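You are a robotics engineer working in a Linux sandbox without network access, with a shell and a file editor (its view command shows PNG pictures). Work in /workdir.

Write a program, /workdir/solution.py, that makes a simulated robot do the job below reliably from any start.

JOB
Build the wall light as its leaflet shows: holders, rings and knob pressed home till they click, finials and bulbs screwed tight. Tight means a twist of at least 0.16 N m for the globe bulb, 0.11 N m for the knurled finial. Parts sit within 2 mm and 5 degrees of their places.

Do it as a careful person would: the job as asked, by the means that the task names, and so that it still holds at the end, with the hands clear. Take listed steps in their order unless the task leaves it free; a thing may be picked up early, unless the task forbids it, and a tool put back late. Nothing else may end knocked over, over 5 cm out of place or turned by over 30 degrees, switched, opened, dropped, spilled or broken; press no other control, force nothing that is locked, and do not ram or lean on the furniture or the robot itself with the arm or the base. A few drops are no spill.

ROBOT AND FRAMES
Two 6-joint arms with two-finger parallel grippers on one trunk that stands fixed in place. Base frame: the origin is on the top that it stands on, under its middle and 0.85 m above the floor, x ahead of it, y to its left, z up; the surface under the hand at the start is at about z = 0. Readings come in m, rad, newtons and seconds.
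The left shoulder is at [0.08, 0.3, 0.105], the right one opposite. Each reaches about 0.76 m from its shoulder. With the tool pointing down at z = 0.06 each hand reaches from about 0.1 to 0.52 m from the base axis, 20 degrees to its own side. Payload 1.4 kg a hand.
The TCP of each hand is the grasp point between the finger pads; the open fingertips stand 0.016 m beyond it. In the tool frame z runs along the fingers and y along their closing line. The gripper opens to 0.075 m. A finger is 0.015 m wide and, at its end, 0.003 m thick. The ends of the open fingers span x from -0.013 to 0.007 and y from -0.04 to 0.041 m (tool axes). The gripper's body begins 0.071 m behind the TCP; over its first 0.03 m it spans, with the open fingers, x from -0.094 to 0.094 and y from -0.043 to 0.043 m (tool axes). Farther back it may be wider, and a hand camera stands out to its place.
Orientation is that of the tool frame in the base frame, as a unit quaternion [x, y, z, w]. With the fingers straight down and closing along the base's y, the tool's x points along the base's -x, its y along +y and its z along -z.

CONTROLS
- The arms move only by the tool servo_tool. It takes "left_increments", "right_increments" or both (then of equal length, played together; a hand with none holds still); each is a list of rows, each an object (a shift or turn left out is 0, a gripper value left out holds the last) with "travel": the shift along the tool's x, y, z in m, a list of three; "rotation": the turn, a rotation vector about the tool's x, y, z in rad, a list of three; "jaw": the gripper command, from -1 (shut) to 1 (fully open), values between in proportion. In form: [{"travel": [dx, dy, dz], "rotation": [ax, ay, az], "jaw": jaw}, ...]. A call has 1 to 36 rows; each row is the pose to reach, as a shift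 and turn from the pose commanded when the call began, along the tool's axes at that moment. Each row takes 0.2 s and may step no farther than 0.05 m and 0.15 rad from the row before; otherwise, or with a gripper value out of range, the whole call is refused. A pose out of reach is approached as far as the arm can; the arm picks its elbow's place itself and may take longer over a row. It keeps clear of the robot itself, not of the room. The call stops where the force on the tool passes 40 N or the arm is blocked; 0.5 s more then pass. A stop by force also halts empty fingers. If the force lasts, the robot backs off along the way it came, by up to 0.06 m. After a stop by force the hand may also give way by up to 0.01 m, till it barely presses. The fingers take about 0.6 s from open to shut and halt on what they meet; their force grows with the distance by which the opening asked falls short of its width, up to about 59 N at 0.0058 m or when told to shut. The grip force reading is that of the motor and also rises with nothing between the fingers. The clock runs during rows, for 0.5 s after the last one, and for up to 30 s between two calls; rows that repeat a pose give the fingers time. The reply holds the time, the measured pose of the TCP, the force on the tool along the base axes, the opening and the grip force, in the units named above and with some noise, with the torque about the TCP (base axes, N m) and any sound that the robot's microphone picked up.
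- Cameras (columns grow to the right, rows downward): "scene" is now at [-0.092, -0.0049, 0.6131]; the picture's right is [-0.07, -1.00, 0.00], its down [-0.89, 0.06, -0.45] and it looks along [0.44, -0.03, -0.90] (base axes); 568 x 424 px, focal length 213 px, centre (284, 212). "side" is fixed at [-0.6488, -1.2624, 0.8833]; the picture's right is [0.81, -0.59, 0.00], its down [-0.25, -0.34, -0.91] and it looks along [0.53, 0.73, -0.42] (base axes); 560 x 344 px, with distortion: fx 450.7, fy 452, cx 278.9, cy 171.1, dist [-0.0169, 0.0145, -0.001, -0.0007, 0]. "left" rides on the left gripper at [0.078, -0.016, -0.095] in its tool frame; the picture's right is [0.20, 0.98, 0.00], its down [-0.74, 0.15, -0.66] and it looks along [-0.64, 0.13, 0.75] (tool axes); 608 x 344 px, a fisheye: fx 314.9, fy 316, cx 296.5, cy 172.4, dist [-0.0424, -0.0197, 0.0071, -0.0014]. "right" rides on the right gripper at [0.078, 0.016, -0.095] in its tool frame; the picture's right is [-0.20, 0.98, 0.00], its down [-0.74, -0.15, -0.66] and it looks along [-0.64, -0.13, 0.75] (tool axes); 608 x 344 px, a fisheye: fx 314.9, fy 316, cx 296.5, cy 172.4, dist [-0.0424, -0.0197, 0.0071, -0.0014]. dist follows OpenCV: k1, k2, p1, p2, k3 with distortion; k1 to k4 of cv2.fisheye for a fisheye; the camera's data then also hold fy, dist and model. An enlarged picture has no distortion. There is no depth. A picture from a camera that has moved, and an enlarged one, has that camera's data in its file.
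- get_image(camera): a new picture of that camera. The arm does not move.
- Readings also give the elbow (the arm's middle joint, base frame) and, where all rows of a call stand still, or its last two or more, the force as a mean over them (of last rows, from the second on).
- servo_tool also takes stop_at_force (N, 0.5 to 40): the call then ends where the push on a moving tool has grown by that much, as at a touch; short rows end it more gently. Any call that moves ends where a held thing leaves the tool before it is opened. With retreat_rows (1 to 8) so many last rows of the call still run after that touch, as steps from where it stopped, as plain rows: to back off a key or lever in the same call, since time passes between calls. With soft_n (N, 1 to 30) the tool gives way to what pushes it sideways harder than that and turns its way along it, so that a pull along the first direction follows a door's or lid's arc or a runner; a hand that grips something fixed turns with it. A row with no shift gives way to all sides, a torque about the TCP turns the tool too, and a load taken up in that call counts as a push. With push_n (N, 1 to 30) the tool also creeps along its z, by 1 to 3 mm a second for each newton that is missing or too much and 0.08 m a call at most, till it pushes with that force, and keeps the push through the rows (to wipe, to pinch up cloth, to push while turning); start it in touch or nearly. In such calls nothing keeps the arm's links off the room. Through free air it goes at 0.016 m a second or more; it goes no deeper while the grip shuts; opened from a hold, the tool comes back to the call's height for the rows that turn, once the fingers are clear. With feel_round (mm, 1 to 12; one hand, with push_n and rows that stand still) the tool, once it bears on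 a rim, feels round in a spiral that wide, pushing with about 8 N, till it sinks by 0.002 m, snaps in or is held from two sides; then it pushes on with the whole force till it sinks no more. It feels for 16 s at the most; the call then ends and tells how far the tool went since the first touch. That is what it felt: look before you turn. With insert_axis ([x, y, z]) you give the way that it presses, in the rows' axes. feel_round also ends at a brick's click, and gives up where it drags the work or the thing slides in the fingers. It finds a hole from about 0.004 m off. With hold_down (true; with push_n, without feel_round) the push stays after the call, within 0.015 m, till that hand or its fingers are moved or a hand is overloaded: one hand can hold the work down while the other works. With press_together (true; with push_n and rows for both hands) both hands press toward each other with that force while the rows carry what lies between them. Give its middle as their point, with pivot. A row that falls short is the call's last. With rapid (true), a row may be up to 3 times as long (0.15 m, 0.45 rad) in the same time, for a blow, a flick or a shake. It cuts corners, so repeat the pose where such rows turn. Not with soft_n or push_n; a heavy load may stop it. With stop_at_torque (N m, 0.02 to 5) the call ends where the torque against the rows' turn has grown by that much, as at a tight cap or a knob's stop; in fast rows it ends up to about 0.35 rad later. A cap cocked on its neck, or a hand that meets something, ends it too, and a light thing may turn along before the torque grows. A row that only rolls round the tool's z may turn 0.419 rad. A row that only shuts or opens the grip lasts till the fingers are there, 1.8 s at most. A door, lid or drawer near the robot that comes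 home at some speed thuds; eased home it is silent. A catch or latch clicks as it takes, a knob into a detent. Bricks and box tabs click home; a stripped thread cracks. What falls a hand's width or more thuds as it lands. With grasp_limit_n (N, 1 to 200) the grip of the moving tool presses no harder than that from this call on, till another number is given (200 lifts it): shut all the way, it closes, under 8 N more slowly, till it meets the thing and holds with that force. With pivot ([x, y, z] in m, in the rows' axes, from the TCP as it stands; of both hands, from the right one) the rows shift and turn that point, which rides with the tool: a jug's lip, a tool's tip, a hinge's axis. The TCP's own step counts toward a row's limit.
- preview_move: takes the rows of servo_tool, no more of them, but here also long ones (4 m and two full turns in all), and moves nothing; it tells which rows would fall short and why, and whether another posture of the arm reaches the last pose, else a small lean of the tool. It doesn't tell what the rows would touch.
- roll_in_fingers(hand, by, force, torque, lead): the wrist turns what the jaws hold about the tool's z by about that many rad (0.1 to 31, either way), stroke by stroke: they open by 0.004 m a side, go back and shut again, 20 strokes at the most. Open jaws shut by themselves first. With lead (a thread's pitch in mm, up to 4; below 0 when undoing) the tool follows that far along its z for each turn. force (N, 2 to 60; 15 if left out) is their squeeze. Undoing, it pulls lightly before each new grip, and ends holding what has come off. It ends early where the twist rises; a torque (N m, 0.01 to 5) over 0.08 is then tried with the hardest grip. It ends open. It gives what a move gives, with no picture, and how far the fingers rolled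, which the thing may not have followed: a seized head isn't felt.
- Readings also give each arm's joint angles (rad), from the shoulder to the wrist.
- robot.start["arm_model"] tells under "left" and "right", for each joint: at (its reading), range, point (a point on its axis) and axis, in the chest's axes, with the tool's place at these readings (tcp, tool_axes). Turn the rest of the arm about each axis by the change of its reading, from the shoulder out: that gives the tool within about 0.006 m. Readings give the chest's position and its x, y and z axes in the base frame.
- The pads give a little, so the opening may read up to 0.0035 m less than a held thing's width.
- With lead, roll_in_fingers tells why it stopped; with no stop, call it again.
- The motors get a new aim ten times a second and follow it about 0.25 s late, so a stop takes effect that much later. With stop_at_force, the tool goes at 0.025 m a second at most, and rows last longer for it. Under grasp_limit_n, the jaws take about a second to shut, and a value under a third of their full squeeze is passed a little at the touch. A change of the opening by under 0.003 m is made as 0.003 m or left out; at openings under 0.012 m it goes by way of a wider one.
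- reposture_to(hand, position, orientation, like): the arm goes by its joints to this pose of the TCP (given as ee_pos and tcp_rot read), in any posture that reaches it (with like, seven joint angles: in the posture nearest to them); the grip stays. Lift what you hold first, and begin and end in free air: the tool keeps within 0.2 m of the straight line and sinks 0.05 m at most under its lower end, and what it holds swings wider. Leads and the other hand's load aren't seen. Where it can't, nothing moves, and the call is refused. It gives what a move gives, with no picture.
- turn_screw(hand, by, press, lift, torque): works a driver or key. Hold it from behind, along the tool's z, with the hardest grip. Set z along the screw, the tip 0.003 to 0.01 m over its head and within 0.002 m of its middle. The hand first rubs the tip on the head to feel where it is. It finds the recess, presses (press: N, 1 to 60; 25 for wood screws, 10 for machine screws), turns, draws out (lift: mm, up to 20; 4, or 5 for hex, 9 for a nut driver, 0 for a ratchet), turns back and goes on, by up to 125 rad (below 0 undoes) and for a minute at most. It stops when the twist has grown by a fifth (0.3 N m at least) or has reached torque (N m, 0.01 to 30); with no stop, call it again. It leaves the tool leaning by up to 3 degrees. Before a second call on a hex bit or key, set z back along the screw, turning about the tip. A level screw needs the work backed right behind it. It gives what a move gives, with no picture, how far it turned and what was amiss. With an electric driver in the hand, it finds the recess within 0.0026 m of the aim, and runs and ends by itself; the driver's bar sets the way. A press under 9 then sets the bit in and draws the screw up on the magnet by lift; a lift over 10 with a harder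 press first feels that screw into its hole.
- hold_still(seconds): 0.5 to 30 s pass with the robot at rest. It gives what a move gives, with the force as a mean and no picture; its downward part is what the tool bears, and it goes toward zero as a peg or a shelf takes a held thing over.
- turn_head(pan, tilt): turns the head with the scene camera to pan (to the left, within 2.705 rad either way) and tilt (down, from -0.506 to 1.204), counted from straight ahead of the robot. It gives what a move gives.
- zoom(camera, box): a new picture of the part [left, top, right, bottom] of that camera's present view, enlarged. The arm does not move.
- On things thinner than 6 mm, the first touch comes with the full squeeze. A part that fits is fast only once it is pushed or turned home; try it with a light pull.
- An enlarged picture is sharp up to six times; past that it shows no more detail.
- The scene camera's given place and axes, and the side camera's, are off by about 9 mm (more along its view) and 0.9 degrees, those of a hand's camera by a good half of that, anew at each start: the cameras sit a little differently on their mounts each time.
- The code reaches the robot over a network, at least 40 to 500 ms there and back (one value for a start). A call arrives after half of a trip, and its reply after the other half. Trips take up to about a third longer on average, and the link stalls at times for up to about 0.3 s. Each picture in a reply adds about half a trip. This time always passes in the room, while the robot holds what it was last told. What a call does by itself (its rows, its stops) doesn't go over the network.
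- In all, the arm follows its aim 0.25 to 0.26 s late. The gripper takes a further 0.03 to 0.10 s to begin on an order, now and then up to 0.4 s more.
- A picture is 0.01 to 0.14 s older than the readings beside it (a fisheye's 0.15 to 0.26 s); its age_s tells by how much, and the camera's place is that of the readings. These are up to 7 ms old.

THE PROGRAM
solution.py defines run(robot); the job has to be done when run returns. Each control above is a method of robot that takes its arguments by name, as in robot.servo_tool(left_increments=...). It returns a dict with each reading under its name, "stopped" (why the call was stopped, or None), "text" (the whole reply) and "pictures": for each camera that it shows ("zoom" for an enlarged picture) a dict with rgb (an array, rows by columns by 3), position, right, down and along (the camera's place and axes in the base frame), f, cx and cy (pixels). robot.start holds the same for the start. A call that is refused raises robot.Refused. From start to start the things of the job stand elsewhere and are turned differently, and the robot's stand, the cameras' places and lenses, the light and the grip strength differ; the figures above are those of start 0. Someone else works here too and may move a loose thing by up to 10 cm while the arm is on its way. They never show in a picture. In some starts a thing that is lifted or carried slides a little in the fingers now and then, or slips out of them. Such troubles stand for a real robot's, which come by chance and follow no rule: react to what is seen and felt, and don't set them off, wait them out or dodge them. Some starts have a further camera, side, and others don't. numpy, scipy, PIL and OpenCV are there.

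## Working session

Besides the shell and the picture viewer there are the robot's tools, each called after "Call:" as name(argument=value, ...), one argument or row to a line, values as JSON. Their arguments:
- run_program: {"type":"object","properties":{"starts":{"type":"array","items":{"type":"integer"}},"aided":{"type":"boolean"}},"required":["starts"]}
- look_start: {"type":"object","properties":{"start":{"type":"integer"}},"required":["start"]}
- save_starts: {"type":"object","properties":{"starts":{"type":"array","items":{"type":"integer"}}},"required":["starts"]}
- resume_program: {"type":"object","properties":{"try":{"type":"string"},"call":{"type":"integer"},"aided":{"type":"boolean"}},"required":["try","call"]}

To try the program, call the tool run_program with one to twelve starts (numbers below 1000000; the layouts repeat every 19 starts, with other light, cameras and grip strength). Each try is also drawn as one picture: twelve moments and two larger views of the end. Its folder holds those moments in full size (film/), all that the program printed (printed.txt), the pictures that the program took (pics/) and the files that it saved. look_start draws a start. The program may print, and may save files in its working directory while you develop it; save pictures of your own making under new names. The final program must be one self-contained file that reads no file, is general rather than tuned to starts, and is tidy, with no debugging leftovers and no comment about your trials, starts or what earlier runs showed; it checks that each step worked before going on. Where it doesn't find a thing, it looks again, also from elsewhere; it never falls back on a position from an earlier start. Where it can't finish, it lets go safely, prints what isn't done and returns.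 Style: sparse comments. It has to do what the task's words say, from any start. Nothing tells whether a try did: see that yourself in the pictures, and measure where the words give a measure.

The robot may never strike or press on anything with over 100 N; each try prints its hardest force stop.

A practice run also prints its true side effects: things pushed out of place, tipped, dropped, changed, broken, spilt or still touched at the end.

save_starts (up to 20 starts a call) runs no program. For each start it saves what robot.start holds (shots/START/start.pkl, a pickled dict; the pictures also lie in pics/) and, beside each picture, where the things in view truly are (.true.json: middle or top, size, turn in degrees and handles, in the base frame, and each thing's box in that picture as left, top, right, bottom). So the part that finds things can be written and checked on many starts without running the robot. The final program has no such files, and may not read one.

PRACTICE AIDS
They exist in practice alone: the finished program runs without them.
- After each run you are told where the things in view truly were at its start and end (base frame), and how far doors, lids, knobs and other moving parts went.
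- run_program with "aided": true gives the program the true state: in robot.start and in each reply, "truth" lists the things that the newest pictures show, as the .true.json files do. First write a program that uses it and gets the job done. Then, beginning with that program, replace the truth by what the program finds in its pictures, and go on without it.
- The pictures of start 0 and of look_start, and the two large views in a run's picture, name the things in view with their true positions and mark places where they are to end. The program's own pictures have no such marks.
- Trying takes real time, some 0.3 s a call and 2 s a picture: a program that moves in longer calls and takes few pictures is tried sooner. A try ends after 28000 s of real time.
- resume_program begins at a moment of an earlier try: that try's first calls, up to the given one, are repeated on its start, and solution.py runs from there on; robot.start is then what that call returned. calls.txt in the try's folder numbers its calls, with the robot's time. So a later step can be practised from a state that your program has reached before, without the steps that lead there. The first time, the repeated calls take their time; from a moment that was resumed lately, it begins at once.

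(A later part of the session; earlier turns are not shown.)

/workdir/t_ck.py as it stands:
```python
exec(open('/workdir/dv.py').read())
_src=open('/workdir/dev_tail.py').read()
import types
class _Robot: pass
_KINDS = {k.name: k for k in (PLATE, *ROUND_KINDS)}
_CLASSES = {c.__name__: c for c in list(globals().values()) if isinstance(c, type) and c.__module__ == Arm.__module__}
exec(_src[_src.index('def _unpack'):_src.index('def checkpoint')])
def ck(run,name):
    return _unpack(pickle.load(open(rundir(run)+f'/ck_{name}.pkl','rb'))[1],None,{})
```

```bash
cd /workdir; cat src/i_job.py
```

```text
# ---------------------------------------------------------------- assembly

# a part's places on the board, the heights of its foot there and as it enters, and the lean in degrees to spare
Step = collections.namedtuple('Step', 'kind places height entry fixing lean')
Step.rise = property(lambda step: step.entry - step.height + 0.014)
STEPS = [Step(HOLDER, SEATS, 0.0222, SEAT_TOP, 'press', 18), Step(PLATE, SEATS[1:2], 0.028, 0.0598, None, 24),
         Step(FINIAL, STUDS, PLATE_TOP, STUD_TOP, 'screw', 12), Step(ROSETTE, SEATS, PLATE_TOP, HOLDER_TOP, None, 24),
         Step(SHADE, SEATS, 0.056, HOLDER_TOP, None, 24), Step(RING, SEATS, 0.059, HOLDER_TOP, 'press', 24),
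         Step(BULB, SEATS, 0.055, HOLDER_TOP, 'screw', 42), Step(KNOB, [SHAFT], 0.0225, SHAFT_TOP, 'press', 18)]
Thread = collections.namedtuple('Thread', 'pitch turns torque squeeze')
THREADS = {FINIAL: Thread(0.001, 6, 0.11, 60), BULB: Thread(0.003, 3, 0.16, 30)}
PROBES = [(0, 0)] + [(r * math.cos(a), r * math.sin(a)) for r, n in ((0.001, 5), (0.002, 9)) for a in np.arange(n) * 2 * math.pi / n]
TURN = 2 * math.pi
# how far a part has sunk once it is surely over its rim
CHAMFER, SINKS = 0.0017, {RING: 0.006, BULB: 0.0045, KNOB: 0.0075}


def swung(T, about, angle):
    return pose(p=about[:3, 3]) @ spin(angle) @ pose(p=-about[:3, 3]) @ T


class Job(Handler):
    """Fits the parts to the board."""

    def sight_board(self, arm, at, least=0.36, cover=None):
        """The fit of the board round one of its points, or of the holders through the held plate's holes.
        Its level is where that point lies for this arm."""
        bench, plate = self.bench, arm.held and arm.held.kind is PLATE
        middle = apply(arm.tool, 0.02 * EX) if plate else apply(bench.board, (*at, 0.04))
        view = self.view_from_hand(arm, middle, 0.1 if plate else 0.085)
        if arm.held:
            cover = [(SHEET if plate else arm.held.kind.outside, inv(arm.eye) @ arm.hold)]
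        elif cover:
            cover = [(cover.kind.outside, inv(view.T) @ cover.T)]
        for doubt in (1, 8) if least > 0.3 else (1,):
            spread = np.diag(vec(0.001 * doubt, 0.001 * doubt, 0.0005, 0.002, 0.002, 0.008 * doubt))
            fit = find(view, MOUTHS if plate else bench.assembly(), bench.board, spread, cover, 1000 * doubt)
            log('board', fit and round(fit.quality, 2), fit and fit.count, fit and untwist(inv(bench.board) @ fit.T) * 1e3)
            if fit and fit.quality > least:
                board = levelled(fit.T)
                fit.level = pose(p=apply(fit.T, (*at, 0.05)) - apply(board, (*at, 0.05))) @ board
                bench.move_board(levelled(fit.level))
                return fit
        return None

    def aim(self, arm, at):
        """Sights the board; where the held part hides it, first from one side."""
        fit, home, tool = self.sight_board(arm, at), arm.q, arm.tool
        for side in (0.07, -0.07) * (fit is None):
            q = arm.solve(shift(z=0.015) @ tool @ shift(y=side))
            fit = q is not None and self.travel(arm, q, rest=2) and self.sight_board(arm, at)
            if fit and self.travel(arm, home, rest=2):
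                return (self.sight_board(arm, at, 0.1) or fit).level
        return fit.level if fit else None

    def foot(self, arm, target):
        """Where the held part's foot is, from target."""
        return apply(arm.tool, arm.hold[:3, 3]) - target[:3, 3]

    def hover(self, arm, T):
        """Brings the held part to T; False where it is lost or the arm can't get there."""
        if arm.glide(self.tool_for(arm, T), pace=0.006) and not arm.empty:
            arm.refused.append(arm.q)
            return False
        arm.settle(self.tool_for(arm, T), 0.0005, arm.hold[:3, 3], tries=3)
        return self.holding(arm)

    def line_up(self, arm, step, at, board):
        """Measures the plate and the holders once more, from just over them."""
        near = self.hover(arm, board @ shift(*at, step.entry + 0.004))
        fit = near and self.sight_held(arm) and self.sight_board(arm, at)
        return fit.level if fit else board

    def enter(self, arm, step, target, size):
        """Feels the held part in over its rim, at places up to size aside; gives the place where it went in, or None."""
        entry, push = step.entry - step.height, 4 if step.fixing == 'press' else 0
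        inside = entry - SINKS.get(step.kind, CHAMFER)
        for x, y in (p for p in PROBES if norm(p) < size):
            at = lambda z: shift(x, y, entry + z) @ target
            if not self.hover(arm, at(0.003)):
                break
            before = self.foot(arm, target)
            arm.glide(self.tool_for(arm, at(-0.007)), pace=0.004, free=False, rest=2, forces=[-push * EZ])
            off = self.foot(arm, target)
            log('probe', before * 1e3, off * 1e3, round(entry * 1e3, 1), arm.force)
            found, height = shift(*off[:2] / 2 * (step.kind is not HOLDER)) @ target, off[2]
            if inside < height < entry - CHAMFER and not arm.empty:
                height = self.wiggle(arm, found, (entry - 0.007, inside - 0.006), 0.0015, 2)
            if not self.holding(arm):
                break
            if height < inside or (push and arm.clicked):
                return found
        if arm.held:
            arm.glide(self.tool_for(arm, at(0.014)))
        return None

    def press(self, arm, step, target):
        """Presses the held part home, harder and harder till it clicks."""
        arm.grip(60)
        for force in (6, 12, 18, 24, 29, 33, 37, 41, 45):
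            if arm.clicked or arm.empty or (force > 33 and arm.force[2] > 29):
                break
            if arm.glide(self.tool_for(arm, target), forces=[-force * EZ], free=False, rest=2) == 'out of reach':
                arm.refused.append(arm.q)
                break
            log('press', force, self.foot(arm, target) * 1e3, arm.force, arm.opening)
        arm.glide(arm.tool, free=False)
        return arm.clicked

    def wiggle(self, arm, target, heights, size, turns):
        """Moves the held part between two heights in small circles; the plate swivels as well."""
        poses, first = [], self.rng.uniform(0, 5 * TURN)
        for share in np.linspace(0, 1, 8 * turns + 1)[1:]:
            radius, angle = size * math.sin(math.pi * share) ** 0.5, first + share * turns * TURN
            aside = shift(*radius * heading(angle)[:2], np.interp(share, (0, 1), heights))
            poses.append(self.tool_for(arm, aside @ target @ spin(12 * radius * math.sin(1.6 * angle))))
        arm.glide(*poses, pace=0.002, turn=0.012, free=False)
        log('wiggle', np.array(heights) * 1e3, self.foot(arm, target) * 1e3, arm.force)
        return self.foot(arm, target)[2]

    def rattle(self, arm, target, heights, force):
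        """Moves the plate down the holders, pushing it to all sides in turn, so that its skirt finds the box."""
        poses, first = [self.tool_for(arm, shift(z=z) @ target) for z in np.linspace(*heights, 19)], self.rng.uniform(0, TURN)
        arm.glide(*poses, forces=[force * heading(first + 2.4 * k) for k in range(18)], pace=0.005, free=False)
        log('wiggle', np.array(heights) * 1e3, self.foot(arm, target) * 1e3, arm.force)
        return self.foot(arm, target)[2]

    def draw_off(self, arm, step, target):
        self.wiggle(arm, target, (self.foot(arm, target)[2], step.entry - step.height + 0.002), 0.001, 2)
        arm.glide(self.tool_for(arm, shift(z=step.rise) @ target))

    def lower(self, arm, step, target, size):
        """Wiggles the held part down till it rests; where it sticks, it is drawn off again. Gives its place, or None."""
        entry, plate = step.entry - step.height, step.kind is PLATE
        if not self.hover(arm, shift(z=entry + 0.003) @ target):
            return None
        log('hover', untwist(inv(nearest_like(step.kind, arm.tool @ arm.hold, target)) @ arm.tool @ arm.hold) * 1e3)
        steps = [BOX_TOP - step.height + 0.003] if plate else np.linspace(entry - 0.005, -0.003, round(entry / 0.009) + 1)[1:-1]
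        levels = [entry + 0.001, entry - 0.005, *steps, -0.003]
        for k, (high, low) in enumerate(zip(levels, levels[1:])):
            for factor in (1, 1.5, 0.7, 1.2):
                if plate and low < 0:
                    height = self.rattle(arm, target, (high, low), 3.8 * max(1, factor))
                else:
                    height = self.wiggle(arm, target, (high, low), (0.001 if k else size) * factor, 2 if k else 4)
                if not self.holding(arm):
                    return None
                if height < low + (0.0065 if k else 0.003):
                    break
                high = height + 0.0015
            else:
                self.draw_off(arm, step, target)
                return None
        arm.glide(arm.tool, free=False)
        return target

    def sweep(self, arm, tool, target, gap):
        """How far the hand can turn from tool round the upright through target: forward (clockwise) and back."""
        space, ends = self.bench.space(arm, [arm.held]), []
        for step in (-0.1, 0.1):
            angle, last = 0.0, arm.solve(tool, 0.0)
            while last is not None:
                q, top = (arm.solve(shift(z=z) @ swung(tool, target, angle + step), 0.05) for z in (-0.003, 0.009))
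                if q is None or top is None or abs(q - last).max() > 0.35 or space.hand_gap(arm, q, gap) < self.least:
                    break
                angle, last = angle + step, q
            ends.append(angle)
        return ends

    def swing(self, arm, tool, target, angles, heights, **options):
        """Turns the hand between two angles, the part between two heights; gives the stop and the angle reached."""
        shares = np.linspace(0, 1, 2 + int(abs(angles[1] - angles[0]) / 0.2))[1:]
        stopped = arm.glide(*(swung(shift(z=np.interp(s, (0, 1), heights)) @ tool, target, np.interp(s, (0, 1), angles))
                              for s in shares), free=arm.gap > 0, **options)
        middle = sum(angles) / 2
        return stopped, middle + wrap(rotvec(arm.tool[:3, :3] @ tool[:3, :3].T)[2] - middle)

    def screw(self, arm, step, target):
        """Turns the held part in, stroke by stroke; True where it came tight after its thread's turns."""
        thing, thread, tool = arm.held, THREADS[step.kind], self.tool_for(arm, target)
        height = lambda more=0.0: thread.pitch * max(0, thread.turns - (thing.turned + more) / TURN)
        gap, angle, snug, fresh, done = step.kind.width + 0.01, 0.0, False, thing.turned == 0, False
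        low, high = self.sweep(arm, tool, target, gap)
        log('sweep', low, high)
        arm.glide(shift(z=height() - 0.003) @ tool, free=False, pace=0.004)
        while thing.turned < (thread.turns + 2) * TURN and high - low > 0.25:
            if angle - low < min(0.4, (high - low) / 2):
                arm.open(gap)
                stopped, angle = self.swing(arm, tool, target, (angle, high), [height()] * 2, turn=0.28, rapid=True)
                high = angle - 0.1 if stopped else high
                if abs(self.foot(arm, target)[2] - height()) > 0.003:
                    arm.settle(swung(shift(z=height()) @ tool, target, angle), 0.002, tries=2)
            arm.grip(thread.squeeze if snug or thing.turned > 1.5 * TURN else step.kind.squeeze)
            if arm.empty:
                return False
            end = max(low, angle - 0.35) if snug else low
            stopped, reached = self.swing(arm, tool, target, (angle, end), (height() - 0.002, height(angle - end) - 0.002),
                                          turn=0.02 if snug else 0.14, stop_at_torque=thread.torque * (1.7 if snug else 1.4))
            thing.turned, angle = thing.turned + max(angle - reached, 0.05), reached
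            log('stroke', round(thing.turned / RAD), snug, (stopped or '')[:50], (self.foot(arm, target) - height() * EZ) * 1e3, arm.torque, arm.opening)
            tight = 'torque' in (stopped or '') or arm.torque[2] > thread.torque + 0.09
            done, snug, low = tight and snug, tight, angle + 0.1 if stopped and not tight else low
            if done or (fresh and high - low < 0.7 and thing.turned > 1):
                break
        arm.open(gap)
        self.swing(arm, tool, target, (angle, 0.0), [height()] * 2)
        return done and thing.turned > 0.8 * thread.turns * TURN

    def insert(self, arm, step, at):
        """Sets the held part into its place; gives that place as the arm sees it, or None."""
        place, arm.held.turned = shift(*at, step.height), 0.0
        for size in (0.0012, 0.0021, 0.0015):
            if not self.carry(arm, self.bench.board @ place, step.rise):
                break
            board = self.aim(arm, at)
            if step.kind is PLATE and board is not None:
                board, size = self.line_up(arm, step, at, board), size - 0.0005
            if not self.holding(arm):
                break
            if board is None:
                self.park(arm)
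                self.bench.track_board()
                continue
            arm.clicked = False
            target = (self.enter if step.fixing else self.lower)(arm, step, board @ place, size)
            if target is not None or not arm.held:
                return target
        if arm.held:
            self.set_down(arm, self.resorts(arm))
        return None

    def sight_place(self, step, at, arm, thing):
        """A part's pose in the frame of its place; None where it is not seen there."""
        board = self.sight_board(arm, at, cover=thing)
        if board is None:
            return None
        place, reach = shift(*at, step.height), step.entry - step.height
        board.view.cov, (side, tilt) = np.zeros((6, 6)), (3e-4, 0.03) if step.kind is HOLDER else (5e-4, 0.01)
        fit = find(board.view, step.kind.outside, board.T @ shift(z=min(reach, 0.01) / 2) @ place,
                   np.diag((side, side, 0.004, tilt, tilt, 1e-4)), [(self.bench.assembly(), board.C)], 1000)
        off = inv(board.T @ place) @ fit.T if fit and fit.quality > 0.35 else None
        log('place', fit and round(fit.quality, 2), fit and fit.count, off is not None and (untwist(off) * 1e3, apply(off, step.kind.height * EZ)[:2] * 1e3))
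        if off is None or not -0.005 < off[2, 3] < reach:
            return None
        thing.T, thing.askew = self.bench.board @ shift(z=off[2, 3]) @ place, False
        return off

    def straighten(self, arm, step, at):
        """Sets the held holder upright in its seat, where it stays as it is left."""
        for _ in range(4):
            off, place = self.sight_place(step, at, arm, arm.held), self.bench.board @ shift(*at, step.height)
            top = EZ if off is None else apply(off, HOLDER.height * EZ)
            if not 0.0006 < norm(top[:2]) < 0.005:
                break
            arm.glide(place @ pose(between(unit(top), EZ)) @ inv(place) @ arm.tool, free=False, rest=2)
            log('straighten', arm.force, arm.torque)

    def seen_seated(self, step, at, arm, thing):
        """Looks for a part in its place, if need be from a second viewpoint; one that is not there counts as fallen."""
        sight = lambda: self.sight_place(step, at, arm, thing) is not None
        home = arm.q
        if sight() or (self.stand_over(arm, thing.centre, 0.2) and sight() and self.travel(arm, home)):
            return True
        self.lose(thing, fell=True)
        return False

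    def seated(self, step, at):
        """A loose part that has got into its place, if there is one."""
        p = apply(self.bench.board, (*at, 0))
        return next((t for t in self.bench.loose(step.kind) if t.upright and norm((t.T[:3, 3] - p)[:2]) < 0.005
                     and step.height - 0.005 < t.T[2, 3] < step.entry), None)

    def retake(self, thing, step, at):
        """Takes a seated part where it sits; one that is not to be fixed is drawn off and set in anew."""
        plan = self.handiest(thing, thing.T, 0.01 if step.fixing else step.rise)
        log('retake', plan.arm.name, thing.centre * 1e3)
        arm, plan.arm.clicked = plan.arm, False
        if not self.take(plan, functools.partial(self.seen_seated, step, at)):
            return arm, None
        target = pose(self.bench.board[:3, :3], (*thing.T[:2, 3], step.height))
        if step.fixing:
            return arm, target
        self.draw_off(arm, step, target)
        return arm, self.insert(arm, step, at) if self.holding(arm) else None

    def fit(self, step, at):
        """Fits one part; after a mishap it takes the part anew, where it sits or wherever it has got to."""
        bench, place, tries, felt = self.bench, shift(*at, step.height), 0, False
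        self.start_afresh()
        refusals = lambda: sum(len(arm.refused) for arm in self.arms)
        while tries < 20:
            things, before = self.locate(step.kind, apply(bench.board, (*at, 0))), refusals()
            seated = self.seated(step, at)
            if seated:
                arm, target = self.retake(seated, step, at)
            else:
                arm, felt = self.advance(things, bench.board @ place, step.rise, step.lean), False
                target = arm and self.insert(arm, step, at)
            if target is not None:
                thing = arm.held
                felt = not step.fixing or getattr(self, step.fixing)(arm, step, target) or felt
                if felt and step.kind is HOLDER:
                    self.straighten(arm, step, at)
                self.release(arm, step.rise)
                play = 0.0035 if felt else 0.0016 if seated and step.fixing == 'press' else 0
                if self.seen_seated(step, at, arm, thing) and abs(thing.T[2, 3] - step.height) < play:
                    thing.place, thing.T = place, bench.board @ place
                    log('DONE', step.kind.name, at, felt)
                    return
                log('FAILED', step.kind.name, at, felt)
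            tries += 3 if target is not None else 0.3 if refusals() > before else 1
        raise Trouble(f'the {step.kind.name} will not go home')

    def build(self):
        self.survey()
        for step in STEPS:
            for at in step.places:
                self.fit(step, at)

    def finish(self):
        """Sets down what is held, clears the hands and names what is not fitted."""
        for arm in self.arms:
            with contextlib.suppress(Trouble, self.robot.Refused):
                if self.holding(arm):
                    self.set_down(arm, self.resorts(arm))
                self.park(arm)
        fitted = [t.kind for t in self.bench.things if t.fitted]
        return [f'{s.kind.count - fitted.count(s.kind)} x {s.kind.name}' for s in STEPS if fitted.count(s.kind) < s.kind.count]
```

```bash
cd /workdir; cat src/g_survey.py; cat dev_tail.py ex/full.py mk.py; cat t_k4.py
```

```text
# ------------------------------------------------------------------ survey

class Surveyor:
    """Gets the arms about, learns their errors and finds the parts."""

    def __init__(self, robot):
        self.robot = robot
        self.arms = [Arm(robot, name) for name in ('left', 'right')]
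        self.bench = Bench(robot, self.arms)
        self.rng, self.busy = np.random.default_rng(0), self.arms[0]

    def travel(self, arm, goal, margin=0.02, gap=None, rest=1, then=()):
        """Takes the arm round what is in its way; False where there is no way, or none onward to the postures then."""
        space, opening = self.bench.space(arm, [arm.held]), max(arm.opening, gap or 0)
        for least in (margin, margin / 2, 0.003):
            path = route(arm, space, goal, opening, arm.load(), least)
            if path:
                close = any(guard_gap(arm, arm.chain.frames(q), opening) < Space.FAR for q in (goal, *then))
                return (not close or arm.allows([*path, *then])) and not arm.follow(path, rest=rest, gap=gap)
        return False

    def park(self, arm):
        goal = tucked(-1.6 if arm.name == 'left' else -1.3)
        if abs(arm.q - goal).max() > 0.1 and not self.travel(arm, goal, 0.03):
            raise Trouble(f'the {arm.name} arm finds no way to its rest')

    def make_room(self, arm):
        """Gives this arm its turn; the stops of the other one may have changed its commanded pose."""
        if arm is not self.busy:
            self.park(self.busy)
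            self.busy = arm
            arm.relax()

    def stand_over(self, arm, point, distance, axis=None):
        """Goes where the hand's camera sees point over the fingers: steeply, or aslant along an axis."""
        found = []
        for lean in np.arange(-20, 41, 10) * RAD:
            for yaw in np.arange(24) * math.pi / 12:
                for far in (distance, 1.3 * distance):
                    T = tool_pose(point, yaw, lean) @ pose(p=-arm.eye[:3, 3] - far * vec(-0.37, 0, 0.93))
                    q = arm.solve(T, 0.06)
                    if q is not None:
                        slant = 0 if axis is None else 3 * max(0, 0.5 - abs(T[:3, :3] @ vec(-0.37, 0, 0.93) @ axis))
                        found.append((abs(lean + 0.15) + 2 * far / distance + 0.25 * abs(q - arm.q).max() + slant, q))
        space = self.bench.space(arm)
        clear = (q for _, q in sorted(found, key=lambda f: f[0]) if space.hand_gap(arm, q, 0.075) > 0.02)
        return any(self.travel(arm, q, gap=0.075, rest=2) for q in itertools.islice(clear, 3))

    def view_from_hand(self, arm, point, radius):
        view = arm.look(point, radius)
        self.bench.mask(view, arm)
        return view

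    def calibrate(self, arm, sights=11):
        """Looks at the board from the postures that tell most about the arm's errors; False where too few looks served."""
        bench, rng = self.bench, self.rng
        self.make_room(arm)
        arm.forget()
        space, centre = bench.space(arm), apply(bench.board, mm(0, 5, 20))
        postures = []
        for _ in range(20000):
            steep, bearing = rng.uniform(0.1, 0.95), rng.uniform(0, 2 * math.pi)
            sight = heading(bearing) * math.sin(steep) - EZ * math.cos(steep)
            aim = unit((rng.uniform(-0.45, -0.25), rng.uniform(-0.3, 0.3), 1))
            R = rot(sight * rng.uniform(0, 2 * math.pi)) @ between(aim, sight)
            q = arm.solve(pose(R, centre - sight * rng.uniform(0.24, 0.4) - R @ arm.eye[:3, 3]), 0.08)
            if q is not None and space.hand_gap(arm, q, 0.075) > 0.035:
                postures.append((q, adjoint(inv(bench.board)) @ arm.sensitivity(q)[1] / vec(6, 6, 8, 40, 25, 20)[:, None] * 1e4))
                if len(postures) == 200:
                    break
        good, colours = 0, []
        for _ in range(2 * sights):
            if good == sights or not postures:
                break
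            worth = [np.linalg.slogdet(np.eye(6) + A @ arm.cov @ A.T)[1] - 0.25 * abs(q - arm.q).max() for q, A in postures]
            if not self.travel(arm, postures.pop(int(np.argmax(worth)))[0], 0.03, gap=0.075, rest=2):
                continue
            view = self.view_from_hand(arm, centre, 0.15)
            fit = find(view, BOARD, bench.board, 1e-4 * np.eye(6), tries=12000 if good < 3 else 2000)
            log('sight', arm.name, fit and round(fit.quality, 2), fit and untwist(inv(bench.board) @ fit.T) * 1e3)
            if fit and fit.quality > 0.45:
                arm.learn(fit, bench.board)
                colours.append(view.wood_colour())
                good += 1
                if good in (3, 6, 9):
                    self.view_fingers(arm, (0.075, 0.04, 0.015)[good // 3 - 1])
        colours = [c for c in colours if c is not None]
        arm.wood = np.median(colours, 0) if colours else bench.wood
        log('model', arm.name, arm.x * 1e3, arm.wood)
        self.park(arm)
        return good >= 5

    def view_fingers(self, arm, gap):
        if abs(gap - arm.opening) > 0.003:
            arm.play([arm.command] * 4, gap)
        view = arm.look(apply(arm.tool, mm(0, 0, -5)), 0.03 + gap / 2)
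        view.blocked[:], view.cov = 0, np.zeros((6, 6))
        fit = find(view, finger_shape(arm.opening), view.T @ inv(arm.eye), np.linalg.cholesky(arm.cov[18:, 18:]) * 1.5)
        log('fingers', fit and round(fit.quality, 2), fit and untwist(arm.eye @ fit.C) * 1e3)
        if fit and fit.quality > 0.5:
            arm.learn(fit)

    def survey(self):
        bench = self.bench
        for arm in self.arms:
            self.park(arm)
        for _ in range(3):
            if bench.find_board() and all(map(self.calibrate, self.arms[::-1])) and (bench.track_board() or 1) < 0.004:
                break
        else:
            raise Trouble('the backboard is not to be seen')
        log('board', bench.board[:3, 3], bench.fix, [T[:2] for T, _, _ in bench.trays])
        self.overlook((PLATE, *ROUND_KINDS))
        high = bench.ends[1]
        for x, y in ((0.12, high - 0.05), (0.14, high - 0.22), (0.33, high - 0.08), (0.33, high - 0.2)):
            self.scan(vec(x, y, 0.01), (PLATE, *ROUND_KINDS) if x > 0.2 else ROUND_KINDS, widely=False)
        for point in self.grid(vec(0.2, high - 0.13, 0)):
            if bench.missing(0.65):
                self.scan(point, bench.missing(0.65))
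        bench.keep_best(spare=0)
        bench.surveyed = True

    def overlook(self, kinds):
        """Looks the bench over with the head."""
        self.park(self.busy)
        low, high = self.bench.ends
        for x, y in itertools.product((0.33, 0.11), np.linspace(high - 0.11, low + 0.11, 4)):
            self.bench.take_in(self.bench.look(vec(x, y, 0), 0.125), [k for k in kinds if k is not PLATE or x > 0.2])

    def scan(self, point, kinds, fallen=None, widely=True):
        """Looks round a point with the nearer hand."""
        arm = min(self.arms, key=lambda arm: norm(arm.foot[:2, 3] - point[:2]))
        self.make_room(arm)
        if self.stand_over(arm, point, 0.26):
            view = self.view_from_hand(arm, point, 0.13)
            self.bench.take_in(view, kinds, widely)
            if fallen and fallen.kind in self.bench.missing(0.7):
                self.bench.take_in_fallen(view, fallen)

    def grid(self, near):
        low, high = self.bench.ends
        points = [vec(x, y, 0.01) for x in (0.07, 0.22, 0.37) for y in np.linspace(low + 0.03, high - 0.03, 7)]
        return sorted(points, key=lambda p: norm(p - near))

    def searches(self, kind, near, fallen):
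        """Looks for a part ever farther from near; pauses before each look."""
        near, board = vec(*near[:2], 0.02), [apply(self.bench.board, (*at, 0.03)) for at in SEATS]
        yield
        self.scan(near, [kind], fallen)
        yield
        self.overlook([kind])
        for k, point in enumerate(sorted(board, key=lambda p: norm(p - near)) * bool(fallen) + self.grid(near)):
            yield
            self.scan(point, [kind], fallen if k < 8 else None)


# ---- development harness (not part of the final program)
import pickle, time, os, traceback, sys
np.set_printoptions(precision=2, suppress=True, linewidth=220)
_LOG = open('log.txt', 'w')
class _State: calls = 0; t = 0.0; views = 0; truth = None; cpu = time.process_time()
def log(*a): print('%4d %6.1f %5.1f' % (_State.calls, _State.t, time.process_time() - _State.cpu), *a, file=_LOG, flush=True)
_PLAIN = ('time_s', 'left_', 'right_', 'chest ', 'head pan', 'left joints allow', 'right joints allow')
class _Robot:
    def __init__(s, robot): s._r = robot; s.start = robot.start; s.Refused = robot.Refused
    def __getattr__(s, name):
        f = getattr(s._r, name)
        def call(**k):
            _State.calls += 1
            r = f(**k)
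            _State.t = r.get('time_s', _State.t); _State.last = r
            if r.get('truth'): _State.truth = r['truth']
            extra = [l[:300] for l in r.get('text', '').splitlines() if 'stops so far' not in l and 'every row is in' not in l and name not in ('zoom', 'get_image') and not l.startswith(_PLAIN)]
            if r.get('stopped') or extra: log('   *', name, r.get('stopped'), extra)
            return r
        return call
def _record(cls):
    plain = cls.look
    def look(self, *a, **k):
        v = plain(self, *a, **k); v.cam = getattr(self, 'name', 'scene'); v.n = _State.views; v.call = _State.calls
        v.truth = _State.last.get('truth'); v.opening = getattr(self, 'opening', None); v.eye = getattr(self, 'eye', None)
        _State.views += 1; _flush(); _PENDING.append(v)
        return v
    cls.look = look
_PENDING = []
def _flush():
    while _PENDING:
        v = _PENDING.pop(); d = {k: x for k, x in vars(v).items() if k != 'layers'}
        d['rgb'] = cv2.imencode('.png', v.rgb)[1]; d['blocked'] = cv2.imencode('.png', v.blocked)[1]
        pickle.dump(d, open('view%03d.pkl' % v.n, 'wb'))
_record(Arm); _record(Bench)
_KINDS = {k.name: k for k in (PLATE, *ROUND_KINDS)}
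_CLASSES = {c.__name__: c for c in list(globals().values()) if isinstance(c, type) and c.__module__ == Arm.__module__}
def _pack(o, memo):
    if id(o) in memo: return memo[id(o)]
    if isinstance(o, Kind): return ('#kind', o.name)
    if isinstance(o, _Robot): return ('#robot',)
    if isinstance(o, (View, Fit)) or type(o).__name__ == 'generator': return None
    if type(o).__name__ in _CLASSES:
        d = memo[id(o)] = {'#class': type(o).__name__}
        d.update({k: _pack(v, memo) for k, v in vars(o).items() if k != 'stances'}); return d
    if isinstance(o, (list, tuple)): return type(o)(_pack(v, memo) for v in o)
    if isinstance(o, dict): return {k: _pack(v, memo) for k, v in o.items() if k not in ('rgb', 'truth')}
    return o
def _unpack(o, robot, memo):
    if id(o) in memo: return memo[id(o)]
    if isinstance(o, tuple) and o and isinstance(o[0], str) and o[0][0] == '#': return robot if o[0] == '#robot' else _KINDS[o[1]]
    if isinstance(o, dict) and '#class' in o:
        name = o['#class']; cls = _CLASSES.get('Job', _CLASSES[name]) if name in ('Surveyor', 'Handler', 'Job') else _CLASSES[name]
        x = memo[id(o)] = object.__new__(cls)
        vars(x).update({k: _unpack(v, robot, memo) for k, v in o.items() if k != '#class'}); return x
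    if isinstance(o, (list, tuple)): return type(o)(_unpack(v, robot, memo) for v in o)
    if isinstance(o, dict): return {k: _unpack(v, robot, memo) for k, v in o.items()}
    return o
def checkpoint(job, name):
    _flush(); pickle.dump((_State.calls, _pack(job, {})), open('ck_%s.pkl' % name, 'wb')); log('== checkpoint', name, 'call', _State.calls)
def restore(robot, path):
    _State.calls, data = pickle.load(open(path, 'rb')); job = _unpack(data, robot, {}); _State.last = robot.start
    _State.views = 500; job.__class__ = Job
    for a in job.arms: a.refused = getattr(a, 'refused', []); a.clicked = False
    job.busy = getattr(job, 'busy', job.arms[0])
    for k, v in dict(least=0.001, lost=None, search=None, stances={}).items(): vars(job).setdefault(k, v)
    for t in job.bench.things:
        for k, v in dict(strikes=0, turned=0.0, askew=False).items(): vars(t).setdefault(k, v)
    return job
def show_things(bench):
    for t in sorted(bench.things, key=lambda t: t.kind.name):
        log('   ', t.kind.name, (t.centre * 1e3).round(1), 'axis', t.T[:3, 2].round(2), 'score %.2f sharp %.0f' % (t.score, t.sharpness), 'fitted' * t.fitted)
def run(robot):
    cv2.setNumThreads(1)
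    robot = _Robot(robot)
    try:
        develop(robot)
    except Exception:
        log(traceback.format_exc()); print(traceback.format_exc()[-600:])
    finally:
        _flush(); log('end')
def go_on(job):
    try:
        if not job.bench.surveyed:
            job.survey(); show_things(job.bench); checkpoint(job, 'survey')
        for step in STEPS:
            for k, at in enumerate(step.places):
                if not any(t.fitted and t.kind is step.kind and abs(t.place[0, 3] - at[0]) < 0.01 for t in job.bench.things):
                    job.fit(step, at); checkpoint(job, step.kind.name + str(k))
    except Trouble as e:
        log('TROUBLE', e); print(e); show_things(job.bench)
    left = job.finish(); print('left:', left); log('left:', left)
    job.bench.look(job.bench.board[:3, 3] + (0, 0, 0.05), 0.15)
def develop(robot):
    go_on(Job(robot))
# python3 mk.py experiment.py : builds solution.py = sources + dev harness + experiment
import glob,sys
s=''.join(open(f).read() for f in sorted(glob.glob('/workdir/src/[a-z]_*.py')))
s=s.replace('import collections\n',"import os\nos.environ['OMP_NUM_THREADS']=os.environ['OPENBLAS_NUM_THREADS']='1'\nimport collections\n",1)
s+=open('/workdir/dev_tail.py').read()+open(sys.argv[1]).read()
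compile(s,'solution.py','exec'); open('/workdir/solution.py','w').write(s)
exec(open('/workdir/t_ck.py').read()); exec(open('ba.py').read().split('\n',1)[1])
import re
items=[];poses={}; ims=[]
def make(D): return Shape().outline(np.array([(0,0),(D['r0'],0),(D['r'],1e-4),(D['r'],D['h1']),(D['r2'],D['h']),(0,D['h'])]),-GREY,step=.0008).circle(D['r'],D['h1'],ANY,n=50,side=1).tube(0,.0105,0,.0167)
def make(D):
    s=Shape().outline(np.array([(0,0),(D['r0'],0),(D['r0'],D['h1']),(D['r2'],D['h']),(0,D['h'])]),-GREY,step=.0008).circle(D['r0'],D['h1'],ANY,n=50,side=1).tube(0,.0105,0,.0167)
    s.turned=[(np.array([(D['r'],0),(D['r'],.0167)]),-GREY,vec(0,0,0),.0008)]
    return s
for run in sorted(glob.glob('runs/042_*')+glob.glob('runs/037_*')):
    if not os.path.exists(run+'/ck_knob0.pkl'): continue
    job=ck(run,'bulb2'); b=job.bench; lines=open(run+'/log.txt').read().splitlines()
    views={pickle.load(open(f,'rb'))['call']:int(f[-7:-4]) for f in glob.glob(run+'/view*.pkl')}
    call=[int(l.split()[0]) for l in lines if ' place ' in l][-1]; v=vload(run,views[call])
    kT=b.board@shift(*SHAFT,.0222)
    bf=find(v,b.assembly(),b.board,np.diag(vec(2,2,.5,2,2,8)*1e-3),[(KNOB.shape,inv(v.T)@kT)],2000); v.cov=v.cov*0
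    f=find(v,KNOB.shape,bf.T@shift(*SHAFT,.0222),np.diag((5e-4,5e-4,.002,.01,.01,1e-4)),[(b.assembly(),bf.C)],1000)
    eye=inv(f.C)[:3,3]
    print(run[-2:],'place bq %.2f q %.2f'%(bf.quality,f.quality),(untwist(inv(bf.T@shift(*SHAFT,.0222))@f.T)*1e3).round(1),'elev %.0f dist %.0f'%(math.asin(unit(eye)[2])/RAD,norm(eye)*1e3))
    items.append(dict(view=v,key=run+'p',cover=[(b.assembly(),bf.C)])); poses[run+'p']=dict(T=f.C,T0=bf.C@shift(*SHAFT,.0222),hold=np.diag(vec(3e-4,3e-4,5e-4,.01,.01,.001)**-2))
    c=None
    for l in lines:
        if ' plan knob' in l: c=np.array([float(x) for x in re.search(r'\[([^\]]*)\]',l).group(1).split()])/1e3
        if 'refind knob' in l and int(l.split()[0]) in views:
            v=vload(run,views[int(l.split()[0])]); fl=b.floor(c[:2]); f=rest_fit(v,KNOB,KNOB.resting(c[:2],fl),.003,1500)
            if f and f.quality>.6:
                eye=inv(f.C)[:3,3]; print('    table q %.2f z %.1f elev %.0f dist %.0f'%(f.quality,(f.T[2,3]-fl)*1e3,math.asin(unit(eye)[2])/RAD,norm(eye)*1e3))
                key=run+l[:5]; items.append(dict(view=v,key=key)); poses[key]=dict(T=f.C,T0=inv(v.T)@shift(z=fl-f.T[2,3])@f.T,hold=np.diag(vec(.01,.01,.0015,.006,.006,.001)**-2))
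D=bundle(make,dict(r=.0109,r0=.0109,h1=.0167,r2=.0098,h=.018),['r','r0','h1','r2','h'],items,poses)
tile([marks(it['view'],make(D),it['C'],k=.8) for it in items if not it['key'].endswith('p')][:8],'tmp/a.png',4)
```

```bash
cd /workdir; cp -r src tmp/src_bak8; sed -i "s/if ' plan knob' in l: c=/if ' plan knob' in l and 'no plan' not in l: c=/" t_k4.py; time python3 t_k4.py 2>&1 | tail -70; cat t_sh.py
```

```text
58 place bq 0.70 q 0.89 [-0.1 -0.5 -0.  -0.4 -2.6  0. ] elev 78 dist 208
    table q 0.78 z 0.6 elev 28 dist 153
    table q 0.90 z 0.4 elev 61 dist 171
60 place bq 0.63 q 0.86 [-0.1 -0.6 -1.5  0.6 -3.9 -0. ] elev 78 dist 209
    table q 0.94 z 2.1 elev 61 dist 176
61 place bq 0.71 q 0.74 [ 0.1 -0.3  0.   0.7  0.5 -0. ] elev 79 dist 207
    table q 0.71 z -1.1 elev 64 dist 173
63 place bq 0.75 q 0.81 [-0.1 -0.4 -0.1  2.5 -1.8 -0. ] elev 79 dist 208
    table q 0.95 z 1.1 elev 63 dist 163
64 place bq 0.60 q 0.72 [ 0.1 -0.8 -1.6  2.5 -0.3 -0. ] elev 78 dist 208
    table q 0.81 z 1.0 elev 62 dist 175
67 place bq 0.59 q 0.76 [ 0.5  0.1 -1.4  3.6 -7.2 -0. ] elev 85 dist 178
    table q 0.73 z -0.6 elev 81 dist 191
    table q 0.92 z -0.3 elev 86 dist 186
69 place bq 0.65 q 0.86 [-0.1 -0.2  0.3  1.6 -4.1 -0. ] elev 78 dist 210
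    table q 0.91 z 1.9 elev 61 dist 166
70 place bq 0.66 q 0.76 [ 0.4 -0.3 -0.5  3.4  2.   0. ] elev 78 dist 209
    table q 0.91 z 0.9 elev 62 dist 168
71 place bq 0.69 q 0.73 [ 0.1 -0.4  0.1 -0.1  0.5 -0. ] elev 78 dist 209
    table q 0.87 z 2.6 elev 62 dist 168
72 place bq 0.42 q 0.70 [-0.3 -0.3  1.1  2.2  2.5  0. ] elev 69 dist 163
    table q 0.95 z 1.7 elev 71 dist 172
73 place bq 0.58 q 0.46 [ 0.5 -0.6 -0.5 -3.4  2.  -0. ] elev 81 dist 178
    table q 0.78 z 1.9 elev 77 dist 190
75 place bq 0.63 q 0.70 [ 0.1 -0.6 -0.6  2.2 -1.9  0. ] elev 78 dist 210
    table q 0.91 z 0.3 elev 62 dist 169
76 place bq 0.50 q 0.48 [ 0.  -0.2 -0.8 -1.6  2.7 -0. ] elev 76 dist 159
    table q 0.80 z 1.2 elev 77 dist 171
77 place bq 0.55 q 0.76 [-0.3 -0.6 -1.5  2.2 -1.2  0. ] elev 78 dist 212
    table q 0.70 z -2.2 elev 57 dist 175
78 place bq 0.60 q 0.83 [ 0.2 -0.7 -1.3  0.4 -3.3 -0. ] elev 79 dist 213
    table q 0.89 z 1.7 elev 62 dist 171
    table q 0.92 z 2.2 elev 62 dist 172
79 place bq 0.61 q 0.72 [-0.3 -0.5 -0.9  2.8 -3.1  0. ] elev 78 dist 209
    table q 0.83 z 1.4 elev 63 dist 164
80 place bq 0.58 q 0.72 [ 0.2 -0.4 -1.4 -0.2  0.7 -0. ] elev 79 dist 208
    table q 0.77 z 0.2 elev 62 dist 167
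    table q 0.80 z -1.2 elev 62 dist 171
    table q 0.78 z -0.7 elev 62 dist 171
q 0.65 r=10.80(0.02) r0=10.83(0.02) h1=17.35(0.07) r2=9.55(0.41) h=18.70(0.24)
exec(open('/workdir/t_ck.py').read())
import re
for run in sorted(glob.glob('runs/042_*')+glob.glob('runs/037_*')):
    lines=open(run+'/log.txt').read().splitlines(); out=[]
    views={pickle.load(open(f,'rb'))['call']:int(f[-7:-4]) for f in glob.glob(run+'/view*.pkl')}
    c=None
    for l in lines:
        if ' plan shade' in l: c=np.array([float(x) for x in re.search(r'\[([^\]]*)\]',l).group(1).split()])/1e3
        if 'refind shade' in l and int(l.split()[0]) in views:
            v=vload(run,views[int(l.split()[0])]); f=rest_fit(v,SHADE,SHADE.resting(c[:2],.005),.003,1500)
            if not f: continue
            rgb=cv2.GaussianBlur(v.rgb.astype(np.float32),(0,0),.9)*(WOOD/v.wood); t=np.log(rgb+8)-np.log(WOOD+8)
            uv=v.project(apply(f.T,SHADE.flesh)); ij=uv[v.usable(uv)].round().astype(int); t=t[ij[:,1],ij[:,0]]
            red,yel,li=t[:,0]-t[:,1],t[:,1]-t[:,2],t[:,1]; sh=np.minimum(li,0)
            out.append('q%.2f c%.2f r%.2f y%.2f l%.2f'%(f.quality,colour_score(v,SHADE,f.T),np.median(red+.3*sh),np.median(yel+.4*sh),np.median(li)))
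    print(run[-2:],' | '.join(out[:5]))
real	0m24.979s
user	0m23.862s
sys	0m0.859s
```

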